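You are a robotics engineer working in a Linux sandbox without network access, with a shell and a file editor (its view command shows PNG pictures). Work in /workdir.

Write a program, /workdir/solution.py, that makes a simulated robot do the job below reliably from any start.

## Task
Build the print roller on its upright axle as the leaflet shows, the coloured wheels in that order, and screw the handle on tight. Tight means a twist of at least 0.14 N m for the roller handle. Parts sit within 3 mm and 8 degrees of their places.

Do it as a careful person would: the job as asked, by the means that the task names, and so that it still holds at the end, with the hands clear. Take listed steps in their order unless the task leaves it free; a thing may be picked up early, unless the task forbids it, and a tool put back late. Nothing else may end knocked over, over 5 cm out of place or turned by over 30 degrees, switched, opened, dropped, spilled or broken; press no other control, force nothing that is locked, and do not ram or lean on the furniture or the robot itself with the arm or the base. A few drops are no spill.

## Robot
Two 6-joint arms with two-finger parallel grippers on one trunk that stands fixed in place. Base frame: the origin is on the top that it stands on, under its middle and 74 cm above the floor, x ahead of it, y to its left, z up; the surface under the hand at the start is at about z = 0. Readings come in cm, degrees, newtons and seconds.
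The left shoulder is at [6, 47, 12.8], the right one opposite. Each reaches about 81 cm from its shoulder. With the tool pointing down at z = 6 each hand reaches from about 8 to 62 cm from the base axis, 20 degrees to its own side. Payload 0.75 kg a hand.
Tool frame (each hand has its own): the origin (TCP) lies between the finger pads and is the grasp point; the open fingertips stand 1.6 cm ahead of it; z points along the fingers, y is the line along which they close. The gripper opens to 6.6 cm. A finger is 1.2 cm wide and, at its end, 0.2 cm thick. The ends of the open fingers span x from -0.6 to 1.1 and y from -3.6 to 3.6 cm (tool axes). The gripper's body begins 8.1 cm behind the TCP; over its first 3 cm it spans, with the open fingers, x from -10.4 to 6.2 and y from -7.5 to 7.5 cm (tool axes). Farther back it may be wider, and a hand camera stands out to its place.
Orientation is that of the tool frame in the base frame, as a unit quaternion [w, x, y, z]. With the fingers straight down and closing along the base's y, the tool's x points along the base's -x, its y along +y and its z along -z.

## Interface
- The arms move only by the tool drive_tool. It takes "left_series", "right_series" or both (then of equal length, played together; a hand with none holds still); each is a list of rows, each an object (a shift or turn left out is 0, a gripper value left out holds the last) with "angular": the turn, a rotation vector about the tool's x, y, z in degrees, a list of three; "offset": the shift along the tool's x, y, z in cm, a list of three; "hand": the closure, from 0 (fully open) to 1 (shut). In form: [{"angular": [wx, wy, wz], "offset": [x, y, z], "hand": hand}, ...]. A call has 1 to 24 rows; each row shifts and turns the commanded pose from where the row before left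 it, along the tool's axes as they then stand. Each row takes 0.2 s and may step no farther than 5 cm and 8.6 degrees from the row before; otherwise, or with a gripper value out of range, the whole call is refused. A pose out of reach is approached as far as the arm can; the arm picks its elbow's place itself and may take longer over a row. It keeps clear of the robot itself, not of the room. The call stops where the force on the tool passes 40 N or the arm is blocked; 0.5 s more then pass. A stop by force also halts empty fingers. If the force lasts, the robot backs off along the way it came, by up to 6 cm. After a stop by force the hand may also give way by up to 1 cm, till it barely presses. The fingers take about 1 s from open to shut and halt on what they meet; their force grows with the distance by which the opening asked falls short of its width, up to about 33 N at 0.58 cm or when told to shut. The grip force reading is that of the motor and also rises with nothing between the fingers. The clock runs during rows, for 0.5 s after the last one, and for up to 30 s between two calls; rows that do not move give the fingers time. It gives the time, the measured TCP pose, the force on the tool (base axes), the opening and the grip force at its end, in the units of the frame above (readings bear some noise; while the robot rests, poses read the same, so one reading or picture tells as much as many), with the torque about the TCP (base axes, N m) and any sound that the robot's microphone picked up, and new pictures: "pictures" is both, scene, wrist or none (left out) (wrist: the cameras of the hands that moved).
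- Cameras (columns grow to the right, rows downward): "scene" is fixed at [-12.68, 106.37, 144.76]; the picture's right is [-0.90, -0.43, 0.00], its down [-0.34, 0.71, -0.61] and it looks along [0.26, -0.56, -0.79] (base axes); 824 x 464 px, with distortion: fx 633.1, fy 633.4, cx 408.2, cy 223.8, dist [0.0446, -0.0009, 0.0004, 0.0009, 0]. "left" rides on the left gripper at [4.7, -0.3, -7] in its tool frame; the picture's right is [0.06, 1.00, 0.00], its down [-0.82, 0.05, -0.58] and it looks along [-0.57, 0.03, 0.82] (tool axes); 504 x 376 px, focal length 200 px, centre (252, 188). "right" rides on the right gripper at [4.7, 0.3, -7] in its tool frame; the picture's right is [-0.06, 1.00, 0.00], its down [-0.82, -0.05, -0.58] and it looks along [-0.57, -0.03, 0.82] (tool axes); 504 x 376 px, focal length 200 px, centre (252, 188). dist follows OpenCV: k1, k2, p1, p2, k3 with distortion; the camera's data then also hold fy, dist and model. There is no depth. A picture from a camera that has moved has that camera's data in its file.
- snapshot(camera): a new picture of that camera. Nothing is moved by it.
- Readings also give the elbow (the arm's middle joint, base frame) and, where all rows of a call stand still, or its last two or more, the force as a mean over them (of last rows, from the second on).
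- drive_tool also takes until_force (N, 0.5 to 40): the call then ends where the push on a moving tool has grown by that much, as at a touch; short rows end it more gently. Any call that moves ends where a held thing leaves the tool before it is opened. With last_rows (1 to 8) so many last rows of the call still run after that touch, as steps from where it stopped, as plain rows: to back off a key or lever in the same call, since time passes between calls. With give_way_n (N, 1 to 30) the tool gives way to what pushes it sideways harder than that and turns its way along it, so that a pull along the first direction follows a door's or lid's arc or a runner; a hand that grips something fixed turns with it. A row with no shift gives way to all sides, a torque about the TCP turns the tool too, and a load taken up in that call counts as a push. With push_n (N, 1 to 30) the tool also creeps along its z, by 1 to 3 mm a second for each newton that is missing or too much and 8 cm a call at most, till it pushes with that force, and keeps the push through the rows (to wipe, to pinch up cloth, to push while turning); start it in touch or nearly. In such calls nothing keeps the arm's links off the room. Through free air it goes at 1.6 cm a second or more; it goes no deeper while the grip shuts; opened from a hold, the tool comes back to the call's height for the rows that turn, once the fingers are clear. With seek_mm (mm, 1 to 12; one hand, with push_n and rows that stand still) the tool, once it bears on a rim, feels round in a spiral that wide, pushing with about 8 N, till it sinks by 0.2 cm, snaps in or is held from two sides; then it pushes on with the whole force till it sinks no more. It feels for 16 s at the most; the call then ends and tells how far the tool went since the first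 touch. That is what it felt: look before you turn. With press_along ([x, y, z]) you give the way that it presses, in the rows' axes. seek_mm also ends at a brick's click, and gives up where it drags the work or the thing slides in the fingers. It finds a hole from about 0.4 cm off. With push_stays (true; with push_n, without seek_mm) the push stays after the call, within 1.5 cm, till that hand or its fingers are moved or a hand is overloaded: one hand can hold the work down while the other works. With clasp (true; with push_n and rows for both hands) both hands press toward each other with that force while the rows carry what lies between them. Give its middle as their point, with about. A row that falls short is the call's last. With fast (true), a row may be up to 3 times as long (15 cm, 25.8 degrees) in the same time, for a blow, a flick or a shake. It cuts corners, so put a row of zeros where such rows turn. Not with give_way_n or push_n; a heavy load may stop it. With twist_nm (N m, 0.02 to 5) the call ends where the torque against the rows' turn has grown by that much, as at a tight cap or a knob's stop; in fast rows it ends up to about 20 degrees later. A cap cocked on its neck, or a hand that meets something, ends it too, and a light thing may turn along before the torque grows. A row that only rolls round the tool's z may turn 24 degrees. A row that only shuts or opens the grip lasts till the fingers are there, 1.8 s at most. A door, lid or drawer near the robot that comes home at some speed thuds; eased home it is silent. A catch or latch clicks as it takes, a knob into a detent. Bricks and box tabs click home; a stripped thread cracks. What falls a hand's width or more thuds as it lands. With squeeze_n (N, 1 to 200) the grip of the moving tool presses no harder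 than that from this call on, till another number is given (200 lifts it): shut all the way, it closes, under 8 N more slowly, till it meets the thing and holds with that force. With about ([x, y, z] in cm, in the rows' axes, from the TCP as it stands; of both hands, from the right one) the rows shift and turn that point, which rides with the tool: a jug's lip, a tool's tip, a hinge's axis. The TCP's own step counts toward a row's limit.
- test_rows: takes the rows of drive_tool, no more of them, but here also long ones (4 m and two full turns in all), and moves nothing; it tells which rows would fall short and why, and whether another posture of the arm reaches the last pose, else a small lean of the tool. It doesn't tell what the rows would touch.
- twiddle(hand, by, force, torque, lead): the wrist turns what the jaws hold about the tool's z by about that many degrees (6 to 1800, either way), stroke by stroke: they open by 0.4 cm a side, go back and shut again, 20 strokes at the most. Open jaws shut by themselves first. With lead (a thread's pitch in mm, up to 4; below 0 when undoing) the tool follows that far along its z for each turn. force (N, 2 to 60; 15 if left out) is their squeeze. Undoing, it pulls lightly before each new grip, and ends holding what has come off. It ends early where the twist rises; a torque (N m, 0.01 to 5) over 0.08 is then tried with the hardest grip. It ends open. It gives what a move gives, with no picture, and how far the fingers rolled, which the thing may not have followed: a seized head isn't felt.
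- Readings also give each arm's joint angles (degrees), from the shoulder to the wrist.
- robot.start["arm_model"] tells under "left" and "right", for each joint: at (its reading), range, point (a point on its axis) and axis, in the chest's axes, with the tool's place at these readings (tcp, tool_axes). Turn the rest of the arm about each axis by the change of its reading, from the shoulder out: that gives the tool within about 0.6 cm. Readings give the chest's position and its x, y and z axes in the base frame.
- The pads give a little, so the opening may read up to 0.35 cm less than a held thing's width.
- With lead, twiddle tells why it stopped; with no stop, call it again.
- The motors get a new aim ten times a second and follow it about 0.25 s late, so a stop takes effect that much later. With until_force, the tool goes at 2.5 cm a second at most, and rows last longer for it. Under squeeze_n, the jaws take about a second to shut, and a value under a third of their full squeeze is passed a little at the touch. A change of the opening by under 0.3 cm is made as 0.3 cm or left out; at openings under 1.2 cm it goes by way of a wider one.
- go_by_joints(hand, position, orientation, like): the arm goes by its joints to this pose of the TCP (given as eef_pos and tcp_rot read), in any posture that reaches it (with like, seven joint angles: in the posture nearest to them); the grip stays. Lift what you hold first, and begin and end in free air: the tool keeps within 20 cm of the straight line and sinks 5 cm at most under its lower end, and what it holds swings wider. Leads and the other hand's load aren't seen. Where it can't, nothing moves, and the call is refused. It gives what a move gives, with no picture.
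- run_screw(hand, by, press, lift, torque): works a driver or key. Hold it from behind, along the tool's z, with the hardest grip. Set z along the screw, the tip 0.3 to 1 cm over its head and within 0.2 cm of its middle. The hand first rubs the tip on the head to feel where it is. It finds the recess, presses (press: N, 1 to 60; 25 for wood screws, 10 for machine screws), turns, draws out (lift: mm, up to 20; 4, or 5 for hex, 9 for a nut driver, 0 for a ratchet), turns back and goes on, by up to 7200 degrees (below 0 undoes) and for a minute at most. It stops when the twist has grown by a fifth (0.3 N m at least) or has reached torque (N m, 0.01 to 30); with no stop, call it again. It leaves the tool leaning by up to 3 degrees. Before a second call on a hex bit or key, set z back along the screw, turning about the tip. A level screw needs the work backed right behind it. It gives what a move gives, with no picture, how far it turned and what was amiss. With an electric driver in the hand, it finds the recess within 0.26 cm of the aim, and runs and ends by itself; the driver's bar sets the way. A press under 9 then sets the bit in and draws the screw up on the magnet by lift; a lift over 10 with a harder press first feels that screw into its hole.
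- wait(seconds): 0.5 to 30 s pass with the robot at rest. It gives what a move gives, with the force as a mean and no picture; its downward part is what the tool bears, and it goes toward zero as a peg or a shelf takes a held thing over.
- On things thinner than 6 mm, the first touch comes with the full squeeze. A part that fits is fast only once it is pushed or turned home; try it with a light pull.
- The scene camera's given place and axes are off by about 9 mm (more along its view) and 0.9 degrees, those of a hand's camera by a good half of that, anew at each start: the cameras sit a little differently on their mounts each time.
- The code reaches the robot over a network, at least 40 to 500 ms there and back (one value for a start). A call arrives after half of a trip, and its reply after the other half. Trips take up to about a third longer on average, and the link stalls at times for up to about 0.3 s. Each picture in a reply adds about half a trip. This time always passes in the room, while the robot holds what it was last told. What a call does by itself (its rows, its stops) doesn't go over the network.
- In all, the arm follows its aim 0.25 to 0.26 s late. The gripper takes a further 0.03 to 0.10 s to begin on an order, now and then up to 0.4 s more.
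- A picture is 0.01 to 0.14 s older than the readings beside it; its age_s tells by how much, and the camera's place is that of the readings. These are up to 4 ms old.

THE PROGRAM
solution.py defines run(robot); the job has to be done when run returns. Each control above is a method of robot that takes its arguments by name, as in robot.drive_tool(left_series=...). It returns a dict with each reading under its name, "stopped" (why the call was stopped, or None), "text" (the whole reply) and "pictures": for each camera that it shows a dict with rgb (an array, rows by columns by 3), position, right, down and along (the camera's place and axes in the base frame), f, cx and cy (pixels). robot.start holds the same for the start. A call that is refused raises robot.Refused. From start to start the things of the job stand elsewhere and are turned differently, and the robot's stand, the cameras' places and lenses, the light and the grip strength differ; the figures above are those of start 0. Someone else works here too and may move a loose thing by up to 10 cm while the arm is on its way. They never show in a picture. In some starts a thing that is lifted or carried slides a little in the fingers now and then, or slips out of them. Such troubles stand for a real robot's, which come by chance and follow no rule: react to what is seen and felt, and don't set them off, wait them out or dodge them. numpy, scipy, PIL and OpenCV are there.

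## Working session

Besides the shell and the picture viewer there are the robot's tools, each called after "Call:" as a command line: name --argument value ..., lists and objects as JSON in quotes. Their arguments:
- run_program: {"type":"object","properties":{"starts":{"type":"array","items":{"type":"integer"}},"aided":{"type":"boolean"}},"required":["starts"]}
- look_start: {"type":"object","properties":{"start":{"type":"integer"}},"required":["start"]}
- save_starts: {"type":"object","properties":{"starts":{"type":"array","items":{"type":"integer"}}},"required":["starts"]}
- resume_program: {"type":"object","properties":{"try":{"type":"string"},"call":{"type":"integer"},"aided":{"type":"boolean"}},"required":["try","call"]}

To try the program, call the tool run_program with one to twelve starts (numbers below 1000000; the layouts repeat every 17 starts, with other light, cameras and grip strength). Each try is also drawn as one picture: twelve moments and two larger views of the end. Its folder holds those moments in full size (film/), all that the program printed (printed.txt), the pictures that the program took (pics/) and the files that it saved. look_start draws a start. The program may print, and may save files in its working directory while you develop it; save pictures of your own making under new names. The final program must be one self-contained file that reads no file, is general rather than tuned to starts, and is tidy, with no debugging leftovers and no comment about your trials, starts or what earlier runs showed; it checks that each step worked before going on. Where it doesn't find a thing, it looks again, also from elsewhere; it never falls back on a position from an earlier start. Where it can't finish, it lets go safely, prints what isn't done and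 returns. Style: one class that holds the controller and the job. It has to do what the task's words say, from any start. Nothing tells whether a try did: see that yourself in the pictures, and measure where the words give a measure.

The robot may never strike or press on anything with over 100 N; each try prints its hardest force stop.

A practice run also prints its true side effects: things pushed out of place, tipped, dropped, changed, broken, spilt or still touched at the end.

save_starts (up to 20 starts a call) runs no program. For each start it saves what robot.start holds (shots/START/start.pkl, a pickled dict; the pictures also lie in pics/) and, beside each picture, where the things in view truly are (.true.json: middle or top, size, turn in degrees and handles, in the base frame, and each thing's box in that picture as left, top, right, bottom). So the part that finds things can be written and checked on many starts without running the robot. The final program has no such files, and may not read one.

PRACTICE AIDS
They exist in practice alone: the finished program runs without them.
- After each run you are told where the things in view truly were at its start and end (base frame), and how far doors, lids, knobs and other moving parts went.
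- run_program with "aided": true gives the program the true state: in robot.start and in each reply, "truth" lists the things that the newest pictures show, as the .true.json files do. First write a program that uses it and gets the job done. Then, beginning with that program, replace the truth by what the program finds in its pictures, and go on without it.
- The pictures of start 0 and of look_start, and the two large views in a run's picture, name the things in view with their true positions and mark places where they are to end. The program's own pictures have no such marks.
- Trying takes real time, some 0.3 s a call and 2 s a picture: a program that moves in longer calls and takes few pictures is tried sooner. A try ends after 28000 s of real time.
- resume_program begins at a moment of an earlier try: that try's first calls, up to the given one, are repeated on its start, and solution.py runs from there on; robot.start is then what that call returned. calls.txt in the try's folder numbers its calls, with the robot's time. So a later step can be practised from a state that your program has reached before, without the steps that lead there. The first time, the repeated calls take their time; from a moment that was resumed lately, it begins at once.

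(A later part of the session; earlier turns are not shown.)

Call:
run_program --starts '[0]'

```text
start 0: the program ran to its end; ended at 554 s after 287 calls; force stops 1, the hardest at 44 N; side effects: none; picture: runs/007_start0/film.png
truly, at the start (base frame, cm): dot print wheel middle [44.9, 6.3, 0.8], turned 152.0 degrees; spacer middle [41.6, 25.5, 0.5], turned -69.0 degrees; leaf print wheel middle [29.6, 38.0, 0.8], turned -53.0 degrees; spacer middle [26.3, 17.6, 0.5], turned 174.0 degrees; bar print wheel middle [23.6, -2.3, 0.8], turned -66.0 degrees; spacer middle [26.6, 25.5, 0.5], turned -61.0 degrees; diamond print wheel middle [43.8, 16.3, 0.8], turned -66.0 degrees; end disc middle [17.7, -16.6, 0.5], turned 27.0 degrees; roller handle middle [36.9, -9.1, 1.3], turned -56.0 degrees; roller axle middle [31.0, 3.0, 9.6], turned -90.0 degrees; leaflet middle [66.2, 20.8, 13.3], turned -97.0 degrees
truly, at the end (base frame, cm): dot print wheel middle [31.1, 3.0, 7.9], turned 89.0 degrees; leaf print wheel middle [31.1, 3.0, 10.4], turned -1.0 degrees; bar print wheel middle [31.1, 3.0, 12.9], turned -92.0 degrees; diamond print wheel middle [31.1, 3.0, 15.3], turned -90.0 degrees; end disc middle [31.0, 3.0, 16.6], turned -92.0 degrees; roller handle middle [36.9, -9.1, 1.3], turned -56.0 degrees
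```

```bash
cd /workdir; d=$(ls -d runs/* | tail -1); echo $d; sed -n '17,110p' $d/out.txt | cut -c1-200
```

```text
runs/007_start0
[36] survey 9 50 [0.18 0.3  0.97] [ 0.27  0.08 -0.22 -1.12  3.84 -0.79  0.32  0.18  0.32 -0.21 -0.63  1.1   0.56 -0.01 -0.2 ] [-0.04  0.22  0.23 -0.53  0.72  1.64 -0.34  0.16  0.31 -0.44  0.04  0.17 -
[36] axle [30.22  2.72] 0.55 0.66 leaflet [55.92 21.74] 0.7 0.91 [1.14 0.   0.   0.   0.   1.29 0.   0.   0.   0.   1.61 0.   0.   0.   0.   1.64]
[39]    follow right 44 t 106.2 miss [-0.05  0.16 -0.41 -0.11  0.1   0.02] xyz [0.1  0.03 0.08] F [-3.3, -7.8, -2.3] w 6.6 course [1 1 0 0 0 1]
[41]    follow right 11 t 109.4 miss [ 0.03  0.13  0.06 -0.06 -0.17  0.24] xyz [ 0.02  0.06 -0.14] F [3.2, 6.1, 2.3] w 6.6 course [0 0 1 1 0 0]
[43]    follow right 10 t 112.3 miss [ 0.15 -0.12  0.09 -0.25 -0.04  0.22] xyz [-0.06 -0.    0.04] F [-1.4, -3.0, -0.2] w 6.6 course [0 1 0 1 1 0]
[46]    follow right 35 t 121.1 miss [-0.43 -0.04  0.25  0.08 -0.05 -0.09] xyz [-0.04 -0.14 -0.13] F [2.5, 1.6, 2.7] w 6.6 course [0 0 1 0 1 1]
[49]    follow left 32 t 129.1 miss [-0.06  0.09 -0.3  -0.15  0.1  -0.03] xyz [-0.06 -0.11  0.09] F [-2.5, 4.1, -2.6] w 6.6 course [0 1 0 0 0 1]
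[51]    follow left 9 t 131.9 miss [ 0.02  0.03  0.22 -0.08 -0.19  0.32] xyz [-0.01 -0.01 -0.15] F [3.4, -5.7, 2.3] w 6.6 course [0 0 1 1 0 0]
[53]    follow left 9 t 134.6 miss [-0.12  0.11 -0.21  0.09  0.21 -0.46] xyz [-0.07 -0.04  0.02] F [-2.6, 6.5, -2.5] w 6.6 course [0 1 0 1 1 0]
[53] shaft 0.5 0.51 [30.26  2.79] -1.84 -1.22 [0.03 0.04 0.12 0.23 0.3  0.14]
[54] choose yellow wheel [44.04  6.1 ] left cost 0.01 joints [-47.71  44.6   61.01   1.02  66.72   1.97] pitch -4.0
[55]    follow left 19 t 141.0 miss [-0.05  0.19 -0.34  0.03  0.92  0.04] xyz [-0.16  0.12 -0.02] F [-2.1, 3.1, 0.7] w 6.6 course [1 1 1 0 0 1]
[55] before pick 0.76 0.94 1.0 moved [ 0.    0.   -3.5   0.17 -0.01  0.  ]
[56]    follow left 6 t 143.3 miss [-0.   -0.22 -0.12  0.02  0.07 -0.11] xyz [ 0.05 -0.04  0.27] F [-0.3, -1.4, 0.3] w 6.6 course [1 1 1 0 0 1]
[57]    follow left 5 t 145.0 miss [ 0.01 -0.   -0.44  0.04  0.18 -0.15] xyz [ 0.12 -0.1   0.23] F [0.3, -0.5, 2.4] w 6.6 course [1 1 1 0 0 1]
[58]       nudge [ 0.08 -0.02  0.64 -0.2  -0.71  0.35] [-0.04  0.05 -0.3 ] [1 1 1 0 0 1]
[59]       nudge [-0.04  0.28 -0.32  0.17  0.44 -0.25] [-0.03  0.05 -0.12] [0 1 0 1 1 0]
[60]       nudge [-0.09  0.19 -0.04 -0.1  -0.09  0.15] [-0.08 -0.09 -0.16] [0 0 1 0 0 1]
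[61] gripped 5.12 [-0.08 -0.05 -0.21]
[62]    follow left 8 t 152.4 miss [ 0.05 -0.04  0.58 -0.05 -0.07 -0.05] xyz [-0.11  0.17 -0.27] F [1.0, -1.2, -1.8] w 5.12 course [1 0 0 0 1 0]
[62] load 0.58 0.94 0.88 change [-0.24 -0.12  2.41 -0.02 -0.09 -0.14] at [0.19 0.01 0.15]
[64]    follow left 21 t 157.9 miss [-0.09  0.26 -0.67  0.06  0.52  0.06] xyz [-0.04 -0.04  0.11] F [-1.7, 1.7, -0.8] w 5.12 course [0 1 0 0 1 1]
[64] load 0.58 0.94 0.88 change [ 0.23 -0.02 -1.28 -0.01 -0.01  0.01] at [ 0.19 -0.    0.14]
[65]    follow left 5 t 159.8 miss [-0.09  0.16  0.5   0.12 -0.54 -0.04] xyz [ 0.   -0.08 -0.4 ] F [4.0, -6.8, 1.6] w 5.12 course [1 0 1 0 0 0]
[66]       nudge [-0.09 -0.03  0.32  0.14 -0.28 -0.21] [-0.03 -0.02 -0.14] [1 0 0 0 1 0]
[67]    follow left 6 t 162.8 miss [ 0.01  0.37 -0.3  -0.04  0.27  0.07] xyz [ 0.02 -0.03 -0.17] F [3.6, -7.6, 2.2] w 5.12 course [1 0 1 0 0 1]
[68]       nudge [ 0.06 -0.38  0.72 -0.22 -0.59 -0.03] [-0.04  0.04 -0.04] [1 0 1 0 0 0]
[71]    follow left 8 t 167.3 miss [ 0.11 -0.13  0.52  0.2  -0.37  0.18] xyz [ 0.12  0.13 -0.17] F [1.1, -1.3, 1.8] w 5.12 course [1 1 1 1 0 1]
[73] lowest 9.14 7.2
[74]    follow left 12 t 171.8 miss [-0.18 -0.08  0.16 -0.02 -0.21  0.02] xyz [-0.14 -0.08 -0.01] F [0.5, 0.5, 1.0] w 5.12 course [0 1 1 0 0 1]
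[78]    follow left 11 t 177.2 miss [ 0.18 -0.1   0.16 -0.09 -0.07  0.12] xyz [0.1  0.09 0.  ] F [-3.4, 6.3, -3.1] w 6.6 course [1 1 0 1 1 0]
[78] seated 0.53 0.76 [30.23  2.77  8.65] 8.8
[79] choose spacer [25.85 25.31] left cost 0.01 joints [-47.6    0.81 133.58  -1.3   38.26  25.87] pitch -4.0
[81]    follow left 28 t 184.6 miss [ 0.05 -0.24  0.2   0.39 -0.15 -0.23] xyz [0.07 0.13 0.02] F [2.8, -1.9, -0.9] w 5.51 course [1 0 1 1 0 0]
[81] before pick 0.83 0.94 1.0 moved [0.   0.   2.41 0.05 0.05 0.  ]
[82]    follow left 6 t 187.0 miss [-0.17 -0.24  0.24  0.28  0.02 -0.4 ] xyz [-0.11  0.09  0.02] F [-0.1, -1.2, 1.7] w 5.51 course [0 1 1 0 0 0]
[83]    follow left 5 t 188.7 miss [ 0.04  0.13 -0.11  0.28  0.12 -0.16] xyz [ 0.07  0.05 -0.03] F [-0.6, -0.9, 2.1] w 5.51 course [1 1 1 0 0 1]
[84] gripped 3.64 [0.05 0.07 0.05]
[85]    follow left 7 t 192.2 miss [ 0.26 -0.12  0.08  0.23 -0.02 -0.15] xyz [0.12 0.16 0.02] F [0.2, -0.1, -2.9] w 3.64 course [1 0 0 1 1 0]
[85] load 0.6 0.94 0.87 change [-0.18 -1.41 -2.25  0.06  0.07 -0.17] at [0.15 0.01 1.07]
[88]    follow left 29 t 199.8 miss [ 0.09  0.36 -0.86 -0.07  0.68  0.38] xyz [0.06 0.01 0.13] F [-3.8, 6.7, -2.4] w 3.64 course [0 1 0 1 1 0]
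[88] load 0.55 0.94 0.87 change [-0.09  0.52  1.2   0.02  0.   -0.01] at [0.14 0.02 1.08]
[89]    follow left 5 t 201.8 miss [-0.12  0.45 -0.52 -0.06  0.33  0.1 ] xyz [-0.07 -0.14 -0.12] F [3.7, -8.5, 2.9] w 3.64 course [0 0 1 0 0 1]
[90]       nudge [ 0.05  0.03 -0.09 -0.05  0.2   0.11] [0.   0.05 0.02] [1 0 1 1 0 0]
[91]    follow left 7 t 205.0 miss [ 0.04  0.2  -0.11 -0.05  0.06 -0.12] xyz [ 0.03 -0.03 -0.11] F [4.2, -5.7, 1.4] w 3.64 course [0 0 1 1 0 0]
[92]       nudge [-0.05 -0.09  0.02  0.11  0.01 -0.04] [-0.02  0.01  0.07] [0 0 1 1 0 1]
[95]    follow left 8 t 209.6 miss [-0.15  0.02 -0.19  0.1   0.1   0.05] xyz [-0.07 -0.07  0.08] F [2.1, -3.7, -0.5] w 3.64 course [1 0 1 0 0 1]
[97] lowest 9.0 8.8
[98]    follow left 13 t 214.1 miss [-0.02  0.22 -0.44 -0.04  0.24  0.12] xyz [ 0.02 -0.1   0.03] F [0.5, -0.5, 0.9] w 3.64 course [1 1 1 0 0 1]
[102]    follow left 12 t 219.8 miss [-0.03 -0.05  0.06  0.01  0.02 -0.2 ] xyz [-0.04  0.02  0.01] F [-2.9, 6.6, -1.8] w 5.54 course [1 1 0 0 1 0]
[102] seated 0.6 0.71 [30.26  2.8   9.61] 9.7
[103] choose green wheel [28.92 37.87] left cost 0.01 joints [-20.79  -3.65 139.    -2.04  44.28 147.88] pitch -4.0
[105]    follow left 37 t 229.1 miss [ 0.27  0.11 -0.14 -0.21  0.07  0.54] xyz [0.07 0.02 0.02] F [3.1, -1.5, -0.3] w 6.6 course [1 0 1 0 0 1]
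[105] before pick 0.71 0.94 1.0 moved [ 0.    0.    2.24 -0.04  0.06  0.  ]
[106]    follow left 6 t 231.6 miss [-0.16  0.14 -0.29  0.4  -0.03 -0.26] xyz [ 0.19 -0.02  0.05] F [0.0, 0.5, 1.8] w 6.6 course [0 1 1 0 0 0]
[107]    follow left 5 t 233.3 miss [-0.17 -0.05 -0.01  0.48 -0.13 -0.63] xyz [0.07 0.03 0.02] F [0.9, -0.2, 1.5] w 6.6 course [1 1 1 0 0 1]
[108]       nudge [-0.11  0.39 -0.07  0.02 -0.16 -0.25] [ 0.01 -0.04 -0.14] [1 1 1 0 0 1]
[109]       nudge [ 0.25  0.25 -0.08 -0.19  0.33  0.83] [-0.08  0.08 -0.07] [1 0 1 0 1 1]
[110]       nudge [0.09 0.03 0.03 0.1  0.26 0.  ] [-0.1   0.1  -0.02] [0 0 1 1 0 0]
[111] gripped 5.12 [-0.1   0.06 -0.01]
[112]    follow left 7 t 240.2 miss [ 0.07 -0.06 -0.02  0.18  0.27 -0.02] xyz [-0.04  0.11  0.04] F [0.3, -0.7, -2.2] w 5.12 course [1 0 0 1 1 0]
[112] load 0.58 0.94 0.88 change [ 0.07  0.11 -0.62 -0.01  0.11 -0.04] at [ 0.25 -0.01  0.24]
[115]    follow left 39 t 249.8 miss [-0.12 -0.09  0.38  0.05 -0.26  0.22] xyz [-0.08 -0.03 -0.11] F [4.7, -7.6, 2.7] w 5.12 course [0 0 1 1 0 1]
[115] load 0.59 0.94 0.88 change [-0.11  1.18 -0.62  0.06 -0.    0.03] at [ 0.3  -0.03  0.21]
[116]    follow left 5 t 251.7 miss [-0.05 -0.03 -0.15  0.05 -0.12  0.1 ] xyz [ 0.01 -0.08  0.1 ] F [1.2, -0.7, 1.4] w 5.12 course [0 1 1 1 0 0]
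[117]    follow left 7 t 253.8 miss [-0.1   0.22 -0.26  0.    0.2  -0.11] xyz [-0.06 -0.07 -0.06] F [3.9, -6.6, 2.2] w 5.12 course [1 0 1 1 0 1]
[118]       nudge [-0.04  0.06 -0.01 -0.    0.11 -0.05] [-0.05  0.01 -0.05] [1 0 1 1 0 1]
[121]    follow left 8 t 258.4 miss [ 0.03  0.11 -0.11 -0.02  0.16 -0.04] xyz [ 0.01  0.02 -0.04] F [4.2, -7.2, 2.1] w 5.12 course [1 0 1 1 0 1]
[123] lowest 9.9 9.7
[124]    follow left 11 t 262.4 miss [ 0.13  0.16 -0.6  -0.03  0.37  0.43] xyz [ 0.15 -0.05  0.17] F [-0.8, -0.2, 1.6] w 5.12 course [1 1 1 1 0 1]
[128]    follow left 11 t 267.8 miss [-0.13 -0.34  0.59  0.07 -0.43  0.29] xyz [-0.1  -0.01 -0.01] F [-3.8, 7.3, -3.2] w 6.6 course [0 1 0 0 1 0]
[128] seated 0.56 0.76 [30.22  2.8  11.34] 11.3
[129] choose spacer [25.6  17.43] left cost 0.01 joints [-56.46  13.5  115.34  -1.31  51.01 153.15] pitch -4.0
[131]    follow left 32 t 276.0 miss [-0.11  0.23 -0.25  0.22  0.14  0.03] xyz [ 0.05 -0.06 -0.03] F [1.3, -2.7, -1.3] w 5.51 course [1 0 1 1 0 1]
[131] before pick 0.81 0.94 1.0 moved [ 0.    0.    0.45 -0.08  0.02  0.  ]
[132]    follow left 6 t 278.3 miss [-0.11  0.31 -0.33 -0.23  0.32 -0.14] xyz [-0.08 -0.12 -0.05] F [0.3, -1.1, 0.7] w 5.51 course [1 1 1 0 0 0]
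[133]    follow left 5 t 280.0 miss [-0.    0.01 -0.07 -0.23  0.05  0.4 ] xyz [-0.04 -0.06  0.03] F [0.7, -0.7, 2.1] w 5.51 course [1 1 1 1 0 1]
[134]       nudge [ 0.    0.06  0.11  0.41 -0.06 -0.36] [ 0.06  0.13 -0.08] [1 1 1 1 0 0]
[135]       nudge [ 0.03  0.27 -0.47 -0.24  0.03  0.18] [ 0.1  -0.25  0.02] [1 1 0 0 0 1]
[136]       nudge [ 0.    0.16 -0.11 -0.02 -0.07  0.05] [ 0.04 -0.06 -0.06] [1 0 1 1 0 0]
[137] gripped 0.0 [ 0.01 -0.03 -0.05]
[138]    follow left 7 t 287.0 miss [ 0.03  0.04 -0.24  0.16  0.25 -0.06] xyz [ 0.08 -0.    0.09] F [0.4, 0.4, -2.6] w 0.0 course [1 0 0 1 1 0]
[138] load 0.25 0.0 0.34 change [ 0.13  0.55  0.95 -0.11  0.07  0.02] at [ 0.07 -0.05  0.79]
[141]    follow left 31 t 295.0 miss [ 0.03  0.49 -0.93 -0.31  0.54  0.09] xyz [-0.01 -0.13  0.05] F [-3.5, 7.1, -4.6] w 0.0 course [0 1 0 0 1 0]
[141] load 0.34 0.0 0.35 change [-3.43  0.04 -2.78  0.08 -0.08 -0.1 ] at [0.18 0.   0.88]
[142]    follow left 5 t 296.9 miss [-0.2   0.5  -1.15  0.08  0.81 -0.03] xyz [-0.09 -0.14  0.15] F [0.3, -1.1, 1.6] w 0.0 course [1 1 1 0 0 0]
[143]       nudge [-0.13  0.43  0.54  0.06 -0.37 -0.26] [-0.07 -0.07 -0.65] [1 0 1 0 0 0]
[144]       nudge [ 0.12  0.01 -0.64 -0.13  0.42 -0.2 ] [0.07 0.01 0.33] [1 0 0 0 1 1]
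[145]       nudge [-0.09 -0.07 -0.21  0.01 -0.03 -0.04] [-0.04 -0.09  0.17] [0 0 1 1 0 1]
[146]       nudge [-0.12 -0.03  0.06  0.08  0.03  0.36] [-0.08 -0.01 -0.01] [1 1 1 1 0 1]
[147]    follow left 6 t 303.1 miss [-0.09 -0.6  -0.38 -0.09  0.19 -0.21] xyz [-0.11 -0.03  0.73] F [2.7, -5.2, 6.5] w 0.0 course [1 0 1 0 0 0]
[148]       nudge [-0.07 -0.72 -0.12 -0.09  0.05 -0.19] [-0.11  0.    0.7 ] [1 1 1 1 0 1]
[149]       nudge [-0.03 -0.65 -0.18 -0.08 -0.18 -0.04] [-0.02 -0.07  0.67] [1 1 1 1 0 1]
[150]       nudge [-0.03 -0.64 -0.24 -0.12  0.22  0.17] [-0.1   0.03  0.69] [1 1 1 1 1 1]
```

```bash
cd /workdir; ls; ls runs; wc -l src/*; cat src/a_head.py
```

```text
__pycache__
dev
pics
runs
shots
solution.py
src
start0
002_start0
003_start0
003_start8
004_start0
005_start0
006_start0
007_start0
  181 src/a_head.py
  271 src/b_robot.py
  318 src/c_vision.py
  249 src/d_job.py
   41 src/z_dev.py
 1060 total
"""Builds the print roller on its upright axle and screws the handle on.

Lengths are in cm and angles in degrees; a pose is a 4 x 4 matrix. The arms and the hand cameras are not quite
where they read, so the program calibrates them on what it sees and works in that calibrated frame.
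"""
from itertools import permutations, product
from types import SimpleNamespace as Record

import cv2
import numpy as np
from scipy.optimize import least_squares
from scipy.spatial.transform import Rotation

# The robot.
HANDS = ("left", "right")
SIDE = {"left": 1, "right": -1}
SHOULDER = {hand: np.array([6.0, 47.0 * SIDE[hand], 12.8]) for hand in HANDS}
UPPER_ARM, FOREARM, WRIST_TO_TOOL = (6.0, 0.0, 30.0), 30.0, 19.97
JOINT_LOW = np.array([-75, -100, 27, -120, 14, -168])  # of the left arm; the right one is its mirror image
JOINT_HIGH = np.array([64, 67, 165, 120, 116, 168])
# How far each joint's aim must lie from it, going down and going up: with the tool 40 cm out, and more per 20 cm.
JOINT_LAG = np.array([[(-0.17, -2.0, -0.8, -0.15, -0.2, -0.25), (0.17, -0.15, 0.1, 0.15, 0.2, 0.25)],
                      [(0, -0.9, -0.1, 0, 0, 0), (0, -0.3, -0.1, 0, 0, 0)]])
LAG_DOUBT = np.array([[(0.15, 0.5, 0.3, 0.15, 0.15, 0.15)] * 2, [(0, 0.25, 0.15, 0, 0, 0)] * 2])
ERROR_SIZES = np.array([0.4, 0.4, 0.4, 1.5, 2.5, 2.5,  # joint offsets
                        0.5, 0.5, 0.5, 0.7, 0.7, 0.7,  # turn and shift of the camera on its mount
                        0.8, 0.8, 0.4])  # shift of the shoulder
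OPENING = 6.6
TIP_Z, TIP_FAR, TIP_NEAR = 1.6, -0.25, 0.78  # a fingertip's edge in the tool frame, seen from the camera
FAR_EDGE, NEAR_EDGE = (-0.32, 0.08, -1.0), (0.17, 0.54, -1.0)  # the edges that run back from its corners
FINGER_X = (TIP_FAR + TIP_NEAR) / 2
BODY_Z = -8.1
FINGER_BALLS = np.array([(0.25, 0.2, 1.2, 0.55), (0.25, 0.6, 0.0, 0.9), (0.25, 1.2, -1.8, 1.4), (0.2, 2.0, -4.8, 2.1)])
BODY_BALLS = np.array([(0, y, -10, 2.0) for y in (-6, -3, 3, 6)]  # centre and radius, in the tool frame
                      + [(x, y, -10, 2.0) for x in (-8.6, -5.5, -2.5) for y in (-1.2, 1.2)]
                      + [(4.6, y, -8.2, 2.0) for y in (-1, 1)] + [(2, 0, -12, 4), (0, 0, -16, 4), (0, 0, -20, 4.5)])
ROBOT_POSTS = [(0, 0, 8, 8), (0, 0, 4, 150), (6, 47, 11, 8), (6, -47, 11, 8)]  # x, y, radius and top
PARKED = (26, 44, 26, 0, -10)  # x, y, z, yaw and pitch of the left hand; the right one is its mirror image
LOOKOUTS = ((24, 40, 26, 10, -5), (38, 28, 26, 100, -8), (30, 20, 26, 0, -24), (24, 27, 26, -45, -25),
            (37, 31, 25, -90, -12), (35, 15, 26, -140, -5), (31, 36, 27, -178, -3))
LOOKOUT_OFFSETS = ((0, 0, 0, 0, 0), (-1, -4, 0, 22, 0), (3, 4, 0, -22, 0))

# The kit. A disc's frame lies in the middle of its top face, the handle's at its centre with the bore toward -z.
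WHEELS = ("yellow wheel", "green wheel", "red wheel", "purple wheel")
SIZES = {**{wheel: (2.54, 1.6) for wheel in WHEELS},  # radius and height
         "spacer": (1.9, 0.9), "end disc": (2.2, 0.9), "handle": (1.5, 5.5)}
STOCK = {**{kind: 1 for kind in SIZES}, "spacer": 3}
HOLE, HANDLE_FLATS = 1.5, 2.6
SHAFT, SHAFT_TOP, CHAMFER_TOP, CHAMFER_WIDTH = 1.4, 16.7, 17.1, 0.84
STUD_RADIUS, STUD_TOP = 0.4, 18.4
FLANGE_RADIUS, FLANGE_TOP = 2.2, 7.2
SOCKET_RADIUS, SOCKET_TOP = 2.85, 4.1
LEAFLET_WIDTH, LEAFLET_HEIGHT, LEAFLET_LEAN = 42.0, 30.4, 30.0
WHEEL_PANELS = ((-5.1, 23.5), (15.2, 23.5), (-5.1, 14.6), (15.2, 14.6))  # the new part in steps 2, 4, 6 and 8
TOP_VIEW_PANEL = (15.2, 4.8)

# Colours against the wood of the table: ranges of log red/green, log blue/green and log green.
COLOURS = {
    "yellow wheel": ((-0.28, 0.08), (-3.0, -0.18), (-0.3, 3.0)),
    "green wheel": ((-3.0, -0.4), (-0.6, 0.0), (-1.0, 3.0)),
    "red wheel": ((0.4, 3.0), (-0.05, 0.45), (-1.5, 3.0)),
    "purple wheel": ((0.0, 0.45), (0.55, 3.0), (-1.5, 3.0)),
    "spacer": ((-0.32, -0.09), (0.18, 0.48), (-0.3, 3.0)),
    "end disc": ((-0.05, 0.22), (0.055, 0.36), (-1.4, 0.1)),
    "handle": ((-3.0, -0.3), (0.5, 3.0), (-1.6, 3.0)),
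}
PRINTED_COLOURS = ((0.03, -0.35), (-0.47, -0.07), (0.45, 0.28), (0.14, 0.76))  # of the wheels on the leaflet


class Trouble(Exception):
    """A step did not work, and may be tried again."""


class Stuck(Exception):
    """The job cannot go on."""


def shift(x=0.0, y=0.0, z=0.0):
    """The pose that shifts by so much; arrays give a stack of poses."""
    offset = np.stack(np.broadcast_arrays(x, y, z), axis=-1)
    pose = np.broadcast_to(np.eye(4), offset.shape[:-1] + (4, 4)).copy()
    pose[..., :3, 3] = offset
    return pose


def turn(axis, angle):
    """The pose that turns about the axis "x", "y" or "z"; an array gives a stack of poses."""
    angle = np.radians(angle)
    i, j = {"x": (1, 2), "y": (2, 0), "z": (0, 1)}[axis]
    pose = np.broadcast_to(np.eye(4), angle.shape + (4, 4)).copy()
    pose[..., i, i] = pose[..., j, j] = np.cos(angle)
    pose[..., j, i] = np.sin(angle)
    pose[..., i, j] = -np.sin(angle)
    return pose


def downward(position, yaw, pitch=0.0):
    """A tool pose with the fingers down; a negative pitch swings them away from the camera's side."""
    return shift(*position) @ turn("z", yaw) @ turn("y", 180.0 + pitch)


def step_pose(step):
    """The pose of a rotation vector and a shift, given as six numbers."""
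    pose = shift(*step[..., 3:].T)
    pose[..., :3, :3] = Rotation.from_rotvec(step[..., :3], degrees=True).as_matrix()
    return pose


def step_between(start, end):
    """The rotation vector and the shift from one pose to another, in the axes of the first."""
    pose = np.linalg.inv(start) @ end
    return np.concatenate([Rotation.from_matrix(pose[..., :3, :3]).as_rotvec(degrees=True), pose[..., :3, 3]], -1)


def place(pose, points):
    """Points of a pose's frame in the frame around it."""
    origin = pose[..., None, :3, 3] if pose.ndim > 2 else pose[:3, 3]
    return np.asarray(points, float) @ np.swapaxes(pose[..., :3, :3], -1, -2) + origin


def heading(vector):
    return np.degrees(np.arctan2(vector[1], vector[0]))


def wrap(angle, period=360.0):
    return (angle + period / 2) % period - period / 2


def arm_frames(hand, joints):
    """The poses of the forearm and of the tool at these joint angles."""
    waist, shoulder, elbow, roll, wrist, twist = np.moveaxis(joints, -1, 0)
    forearm = shift(*SHOULDER[hand]) @ turn("z", waist) @ turn("y", shoulder) @ shift(*UPPER_ARM) @ turn("y", elbow)
    tool = forearm @ shift(z=FOREARM) @ turn("z", roll) @ turn("y", wrist) @ turn("z", twist) @ shift(z=WRIST_TO_TOOL)
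    return forearm, tool


def arm_joints(hand, tool):
    """The joint angles that give this tool pose; out of reach, the arm comes out stretched."""
    x, y, z = np.moveaxis(tool[..., :3, 3] - WRIST_TO_TOOL * tool[..., :3, 2] - SHOULDER[hand], -1, 0)
    upper, crook = np.linalg.norm(UPPER_ARM), np.arctan2(UPPER_ARM[0], UPPER_ARM[2])
    bend = np.arccos(np.clip((x * x + y * y + z * z - upper ** 2 - FOREARM ** 2) / (2 * upper * FOREARM), -1, 1))
    lean = np.arctan2(np.hypot(x, y), z) - np.arctan2(FOREARM * np.sin(bend), upper + FOREARM * np.cos(bend))
    waist, shoulder, elbow = np.degrees([np.arctan2(y, x), lean - crook, bend + crook])
    rest = turn("y", -shoulder - elbow) @ turn("z", -waist) @ tool
    wrist = np.degrees([np.arctan2(rest[..., 1, 2], rest[..., 0, 2]), np.arccos(np.clip(rest[..., 2, 2], -1, 1)),
                        np.arctan2(rest[..., 2, 1], -rest[..., 2, 0])])
    return np.stack([waist, shoulder, elbow, *wrist], axis=-1)


def line(start, end, count=6):
    """Samples of a straight edge, as rows of point and tangent."""
    start, end = np.array(start, float), np.array(end, float)
    points = np.linspace(start, end, count + 2)[1:-1]
    return np.c_[points, np.tile((end - start) / np.linalg.norm(end - start), (count, 1))]


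def arc(radius, z, count, middle=0.0, span=360.0):
    """Samples of an arc round the z axis, as rows of point and tangent."""
    angle = np.radians(middle + span * (np.arange(count) - (count - 1) / 2) / count)
    cos, sin, zero = np.cos(angle), np.sin(angle), np.zeros(count)
    return np.c_[radius * cos, radius * sin, zero + z, -sin, cos, zero]


def polygon(flats, z, sides):
    """The corners of a regular polygon that has flats across the y axis."""
    return arc(flats / 2 / np.cos(np.pi / sides), z, sides, middle=90.0)[:, :3]


def solid_edges(rings, eye, count=6):
    """Samples of the edges that an eye sees of the convex solid that these polygons span, the lowest first."""
    rings = np.array(rings)
    levels, sides = rings.shape[:2]
    faces = [[(0, i) for i in reversed(range(sides))], [(levels - 1, i) for i in range(sides)]]
    faces += [[(k, i), (k, (i + 1) % sides), (k + 1, (i + 1) % sides), (k + 1, i)]
              for k in range(levels - 1) for i in range(sides)]
    edges = set()
    for face in faces:
        a, b, c = (rings[corner] for corner in face[:3])
        if np.cross(b - a, c - b) @ (eye - a) > 0:
            edges.update(tuple(sorted(edge)) for edge in zip(face, face[1:] + face[:1]))
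    return np.vstack([line(rings[a], rings[b], count) for a, b in sorted(edges)])
```

```bash
cd /workdir; cat src/b_robot.py
```

```text
class RollerBuilder:
    """The controller of both arms, and the job."""

    def __init__(self, robot):
        self.robot = robot
        self.random = np.random.default_rng(1)
        self.arms = {hand: Record(errors=np.zeros(15), lag=JOINT_LAG.copy(), course=np.ones(6, int), load=None,
                                  doubt=np.diag(np.r_[np.zeros(6), LAG_DOUBT.ravel() ** 2]), parked=False,
                                  wood=np.array([0.2, -0.33, 4.9], np.float32)) for hand in HANDS}
        self.read(robot.start)
        for hand, arm in self.arms.items():
            picture = robot.start["pictures"][hand]
            camera = np.r_[np.array([picture[key] for key in ("right", "down", "along", "position")]).T, [[0, 0, 0, 1]]]
            arm.mount = step_pose(step_between(arm_frames(hand, arm.joints)[1], camera))
            self.guess_aim(hand)
        self.sightings, self.parts, self.stack = [], [], []
        self.axle = self.leaflet = None

    # ---- The arms ----

    def read(self, reply):
        for hand, arm in self.arms.items():
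            pose = shift(*reply[f"{hand}_eef_pos"])
            pose[:3, :3] = Rotation.from_quat(np.roll(reply[f"{hand}_tcp_rot"], -1)).as_matrix()
            arm.joints = arm_joints(hand, pose)
            arm.opening = reply[f"{hand}_gripper_width"]
        return reply

    def tool(self, hand, joints=None):
        """The calibrated pose of the tool, now or at these joint readings."""
        arm = self.arms[hand]
        return shift(*arm.errors[12:]) @ arm_frames(hand, (arm.joints if joints is None else joints) + arm.errors[:6])[1]

    def joints_for(self, hand, tool):
        """The joint readings at which the tool has this calibrated pose."""
        errors = self.arms[hand].errors
        return arm_joints(hand, shift(*-errors[12:]) @ tool) - errors[:6]

    def mount(self, hand):
        """The calibrated pose of the camera in the tool frame."""
        arm = self.arms[hand]
        return shift(*arm.errors[9:12]) @ arm.mount @ step_pose(np.r_[arm.errors[6:9], 0, 0, 0])

    def rows(self, hand, aims):
        """The rows that take the hand's aim through these poses, with long steps split."""
        poses = [self.arms[hand].aim]
        for aim in aims:
            step = step_between(poses[-1], aim)
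            pieces = int(max(np.linalg.norm(step[:3]) / 8.4, np.linalg.norm(step[3:]) / 4.9)) + 1
            poses += list(poses[-1] @ step_pose(np.linspace(0, 1, pieces + 1)[1:, None] * step))
        steps = step_between(np.array(poses[:-1]), np.array(poses[1:]))
        return [{"angular": step[:3].tolist(), "offset": step[3:].tolist()} for step in steps]

    def drive(self, hand, rows, look=False, **options):
        """Plays rows in as many calls as they need; gives the last reply."""
        for first in range(0, len(rows), 24):
            if look and first + 24 >= len(rows):
                options["pictures"] = "wrist"
            reply = self.read(self.robot.drive_tool(**{f"{hand}_series": rows[first:first + 24]}, **options))
            if reply["stopped"] or "out of reach" in reply["text"]:
                say("STOP", reply["text"])  #dbg
                self.guess_aim(hand)
                raise Trouble(f"the {hand} arm was stopped")
        return reply

    def lag_terms(self, hand, joints):
        """The matrix that turns the arm's table of lags into the lag of each joint on its present course."""
        reach = np.linalg.norm(arm_frames(hand, joints)[1][:2, 3] - SHOULDER[hand][:2])
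        course = self.arms[hand].course
        return np.kron([1, reach / 20 - 2], np.c_[np.diag(1 - course), np.diag(course)])

    def aim_for(self, hand, joints):
        return arm_frames(hand, joints + self.lag_terms(hand, joints) @ self.arms[hand].lag.ravel())[1]

    def guess_aim(self, hand):
        """Guesses the robot's own aim where it is not known: at the start, after a stop and after its own skills."""
        arm = self.arms[hand]
        arm.aim = arm.anchor = self.aim_for(hand, arm.joints)
        arm.doubt[:6] = arm.doubt[:, :6] = 0
        arm.doubt[:6, :6] = np.diag([1.0, 1.0, 1.0, 0.3, 0.3, 0.6])

    def learn_lag(self, hand, wanted):
        """A Kalman step on the lags and on the guessed aim, from how far a free move ended off its goal."""
        arm = self.arms[hand]
        nudged = arm.anchor @ step_pose(0.01 * np.eye(6)) @ np.linalg.inv(arm.anchor) @ arm.aim
        effect = np.c_[100 * (arm_joints(hand, nudged) - arm_joints(hand, arm.aim)).T, -self.lag_terms(hand, wanted)]
        gain = arm.doubt @ effect.T @ np.linalg.inv(effect @ arm.doubt @ effect.T + 0.05 * np.eye(6))
        change = gain @ (arm.joints - wanted)
        arm.doubt = arm.doubt - gain @ effect @ arm.doubt + np.diag(np.r_[np.zeros(6), LAG_DOUBT.ravel() ** 2 / 200])
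        arm.aim = arm.anchor @ step_pose(change[:6]) @ np.linalg.inv(arm.anchor) @ arm.aim
        arm.lag += change[6:].reshape(arm.lag.shape)

    def follow(self, hand, path, opening=None, look=False, free=True):
        """Follows a path of joint readings, aiming ahead of each joint by its lag; may give a view at the end."""
        arm = self.arms[hand]
        aims = []
        for change, joints in zip(np.diff([arm.joints, *path], axis=0), path):
            arm.course = np.where(abs(change) > 0.01, change > 0, arm.course)
            aims.append(self.aim_for(hand, joints))
        rows = self.rows(hand, aims) + [{}]
        if opening is not None:
            rows[0]["hand"] = 1 - opening / OPENING
        arm.aim = aims[-1]
        reply = self.drive(hand, rows, look)
        say("   follow", hand, len(rows), "t", reply["time_s"], "miss", arm.joints - path[-1], "xyz", self.tool(hand)[:3, 3] - self.tool(hand, path[-1])[:3, 3], "F", reply[hand + "_force"], "w", arm.opening, "course", arm.course)  #dbg
        if free:
            self.learn_lag(hand, path[-1])
        return self.take_view(hand, reply["pictures"][hand]) if look else None

    @staticmethod
    def eased(length):
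        """Shares of a way for rows of a mean length of one, slow at both ends."""
        count = int(length) + 1
        return (1 - np.cos(np.pi * np.arange(1, count + 1) / count)) / 2

    def glide(self, hand, goal, pace=1.2, **options):
        """Moves the tool straight to a pose, by about so many cm a row."""
        start = self.tool(hand)
        step = step_between(start, goal)
        shares = self.eased(max(np.linalg.norm(step[:3]) / 4, np.linalg.norm(step[3:])) / pace)
        path = self.joints_for(hand, start @ step_pose(shares[:, None] * step))
        if self.joint_margin(hand, path[-1]) < -5 or np.abs(np.diff([self.arms[hand].joints, *path], axis=0)).max() > 30:
            raise Trouble(f"the {hand} arm cannot go straight there")
        return self.follow(hand, path, **options)

    def miss(self, hand, goal, point=(0, 0, 0)):
        """How far a point of the tool frame is from where it would be with the tool at the goal."""
        return place(self.tool(hand), point) - place(goal, point)

    def settle(self, hand, goal, tolerance=0.1, point=(0, 0, 1), tries=6):
        """Nudges the tool in free air until friction leaves it close enough to the goal."""
        arm, joints, extra = self.arms[hand], self.joints_for(hand, goal), np.zeros(6)
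        for _ in range(tries):
            short = joints - arm.joints
            if np.linalg.norm(self.miss(hand, goal, point)) < tolerance and np.abs(short).max() < 0.8:
                break
            short = np.where(abs(short) > 0.06, short, 0)
            onward = (short > 0) == arm.course
            extra = np.where(onward | (short == 0), np.clip(extra + 0.8 * short, -1.5, 1.5), 0)
            arm.course = np.where(short == 0, arm.course, short > 0)
            aim = self.aim_for(hand, joints + extra)
            rows, arm.aim = self.rows(hand, [aim]), aim
            self.drive(hand, rows + [{}])
            say("      nudge", arm.joints - joints, self.miss(hand, goal, point), arm.course)  #dbg

    def grip(self, hand, opening, **options):
        """Moves the fingers alone."""
        return self.drive(hand, [{"hand": 1 - opening / OPENING}, {}], **options)

    def look(self, hand):
        self.drive(hand, [{}])
        return self.take_view(hand, self.robot.snapshot(camera=hand)["pictures"][hand])

    # ---- Keeping clear ----

    @staticmethod
    def joint_margin(hand, joints):
        joints = joints * (SIDE[hand], 1, 1, 1, 1, 1)
        return np.minimum(joints - JOINT_LOW, JOINT_HIGH - joints).min(axis=-1)

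    def posts(self, *ignored):
        """The things on the table as upright posts; until the axle is found, one low post covers the whole table."""
        if self.axle is None:
            return np.array(ROBOT_POSTS + [(0, 0, 200, STUD_TOP + 1)])
        posts = list(ROBOT_POSTS)
        if not any(thing is self.axle for thing in ignored):
            posts += [(*self.axle.pose[:2, 3], radius, top) for radius, top
                      in ((SOCKET_RADIUS, self.stack_top()), (1.0, STUD_TOP), (5.5, 0.6))]
        for part in self.parts:
            if not any(thing is part for thing in ignored):
                radius, height = SIZES[part.kind]
                ends = place(part.pose, [(0, 0, -1.4), (0, 0, 1.4)] if part.kind == "handle" else [(0, 0, -1.4)])
                posts += [(x, y, radius + 0.2, z + 1.4) for x, y, z in ends]
        return np.array(posts)

    def room_at(self, points, posts):
        """The distance from points to the nearest post or to the leaflet."""
        aside = np.linalg.norm(points[..., None, :2] - posts[:, :2], axis=-1) - posts[:, 2]
        above = points[..., None, 2] - posts[:, 3]
        room = np.where((aside > 0) & (above > 0), np.hypot(aside, above), np.maximum(aside, above)).min(axis=-1)
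        if self.leaflet:
            x, y, z = np.moveaxis(place(np.linalg.inv(self.leaflet.pose), points), -1, 0)
            sin, cos = np.sin(np.radians(LEAFLET_LEAN)), np.cos(np.radians(LEAFLET_LEAN))
            outside = np.max([abs(x) - LEAFLET_WIDTH / 2, z * sin - y * cos, z - LEAFLET_HEIGHT * cos], axis=0)
            room = np.minimum(room, outside - 0.5)
        return room

    def clearance(self, hand, joints, opening, posts, load=None):
        """The least gap between the arm, with what it holds, and the things around it, at each set of joints."""
        fingers = FINGER_BALLS + (0, opening / 2, 0, 0)
        balls = np.r_[BODY_BALLS, fingers, fingers * (1, -1, 1, 1)]
        if load:
            radius, height = SIZES[load.kind]
            if load.kind == "handle":
                middles, size = [(0, 0, z) for z in (-1.5, 0, 1.5)], radius
            else:
                middles, size = arc(radius - height / 2, -height / 2, 10)[:, :3], height / 2
            balls = np.r_[balls, np.c_[place(load.grip, middles), np.full(len(middles), size)]]
        forearm = place(arm_frames(hand, joints)[0], [(0, 0, z) for z in (0, 8, 16, 24)])
        points = np.concatenate([forearm, place(self.tool(hand, joints), balls[:, :3])], axis=-2)
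        radii = np.r_[np.full(4, 4.5), balls[:, 3]]
        over_table = (points[..., 2] - radii)[..., :4 + len(BODY_BALLS)].min(axis=-1)
        return np.minimum((self.room_at(points, posts) - radii).min(axis=-1), over_table)

    def strain(self, hand, tools, opening, posts):
        """A cost for each tool pose that grows near joint limits and obstacles, and is endless at them."""
        joints = self.joints_for(hand, tools)
        margin, gap = self.joint_margin(hand, joints), self.clearance(hand, joints, opening, posts)
        cost = np.maximum(0, 1 - margin / 14) ** 2 + np.maximum(0, 1.2 - gap / 2) ** 2 + (joints[..., 3] / 90) ** 2
        return np.where((margin > 0) & (gap > 0.15), cost, np.inf)

    def route(self, hand, goal, opening, then=()):
        """A clear path of joints to a tool pose, from which the poses after it are in reach; or None."""
        arm, posts = self.arms[hand], np.r_[self.posts(), [(0, 0, 200, 2.0)]]
        ends = np.array([arm.joints, self.joints_for(hand, goal)])
        wanted = min(2.0, self.clearance(hand, ends, opening, posts, arm.load).min() - 0.2)
        detours = []
        for tool in self.tool(hand, ends):
            inward = np.r_[SHOULDER[hand][:2] - tool[:2, 3], 0] / np.linalg.norm(SHOULDER[hand][:2] - tool[:2, 3])
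            moves = [pull * inward + (0, 0, max(0, height - tool[2, 3]))
                     for height, pull in ((14, 0), (24, 0), (24, 7), (28, 0), (28, 14), (24, -7))]
            vias = self.joints_for(hand, shift(*np.transpose(moves)) @ tool)
            detours.append([[]] + [[via] for via in vias if self.joint_margin(hand, via) > 0])
        paths = []
        for first, last in product(*detours):
            corners = np.array([ends[0], *first, *last, ends[1]])
            lengths = np.linalg.norm(np.diff(corners, axis=0) / (3.0, 3.0, 4.0, 6.0, 6.0, 6.0), axis=1) + 1e-6
            marks = np.r_[0, np.cumsum(lengths)]
            paths.append(np.transpose([np.interp(self.eased(marks[-1] + 1) * marks[-1], marks, q) for q in corners.T]))
        clear = (path for path in sorted(paths, key=len)
                 if self.clearance(hand, path, opening, posts, arm.load).min() > wanted)
        for path, _ in zip(clear, range(4)):
            if self.in_reach(hand, [*path[::-len(path) // 16][::-1], *(self.joints_for(hand, pose) for pose in then)]):
                return path
        return None

    def in_reach(self, hand, path):
        """Whether the robot would take the arm through these joints without meeting itself."""
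        poses = np.array([self.arms[hand].aim, *arm_frames(hand, np.array(path))[1]])
        rows = [{"angular": step[:3].tolist(), "offset": step[3:].tolist()}
                for step in step_between(poses[:-1], poses[1:])]
        text = self.robot.test_rows(**{f"{hand}_series": rows})["text"]
        if "fall short" in text: say("TEST", text)  #dbg
        return "fall short" not in text

    def travel(self, hand, goal, opening=None, look=False, path=None):
        """Takes the hand to a pose round whatever is in the way, with the other arm parked."""
        arm = self.arms[hand]
        self.park(HANDS[hand == "left"])
        if path is None:
            path = self.route(hand, goal, max(arm.opening, opening or 0))
        if path is None:
            raise Trouble(f"the {hand} arm finds no clear way")
        arm.parked = False
        return self.follow(hand, path, opening, look)

    @staticmethod
    def station(hand, x, y, z, yaw, pitch):
        """A pose that is given for the left hand, or its mirror image for the right one."""
        return downward((x, y * SIDE[hand], z), yaw * SIDE[hand], pitch)

    def park(self, hand):
        arm = self.arms[hand]
        if not arm.parked:
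            path = self.route(hand, self.station(hand, *PARKED), arm.opening)
            if path is None:
                raise Trouble(f"the {hand} arm finds no way back")
            self.follow(hand, path)
            arm.parked = True
```

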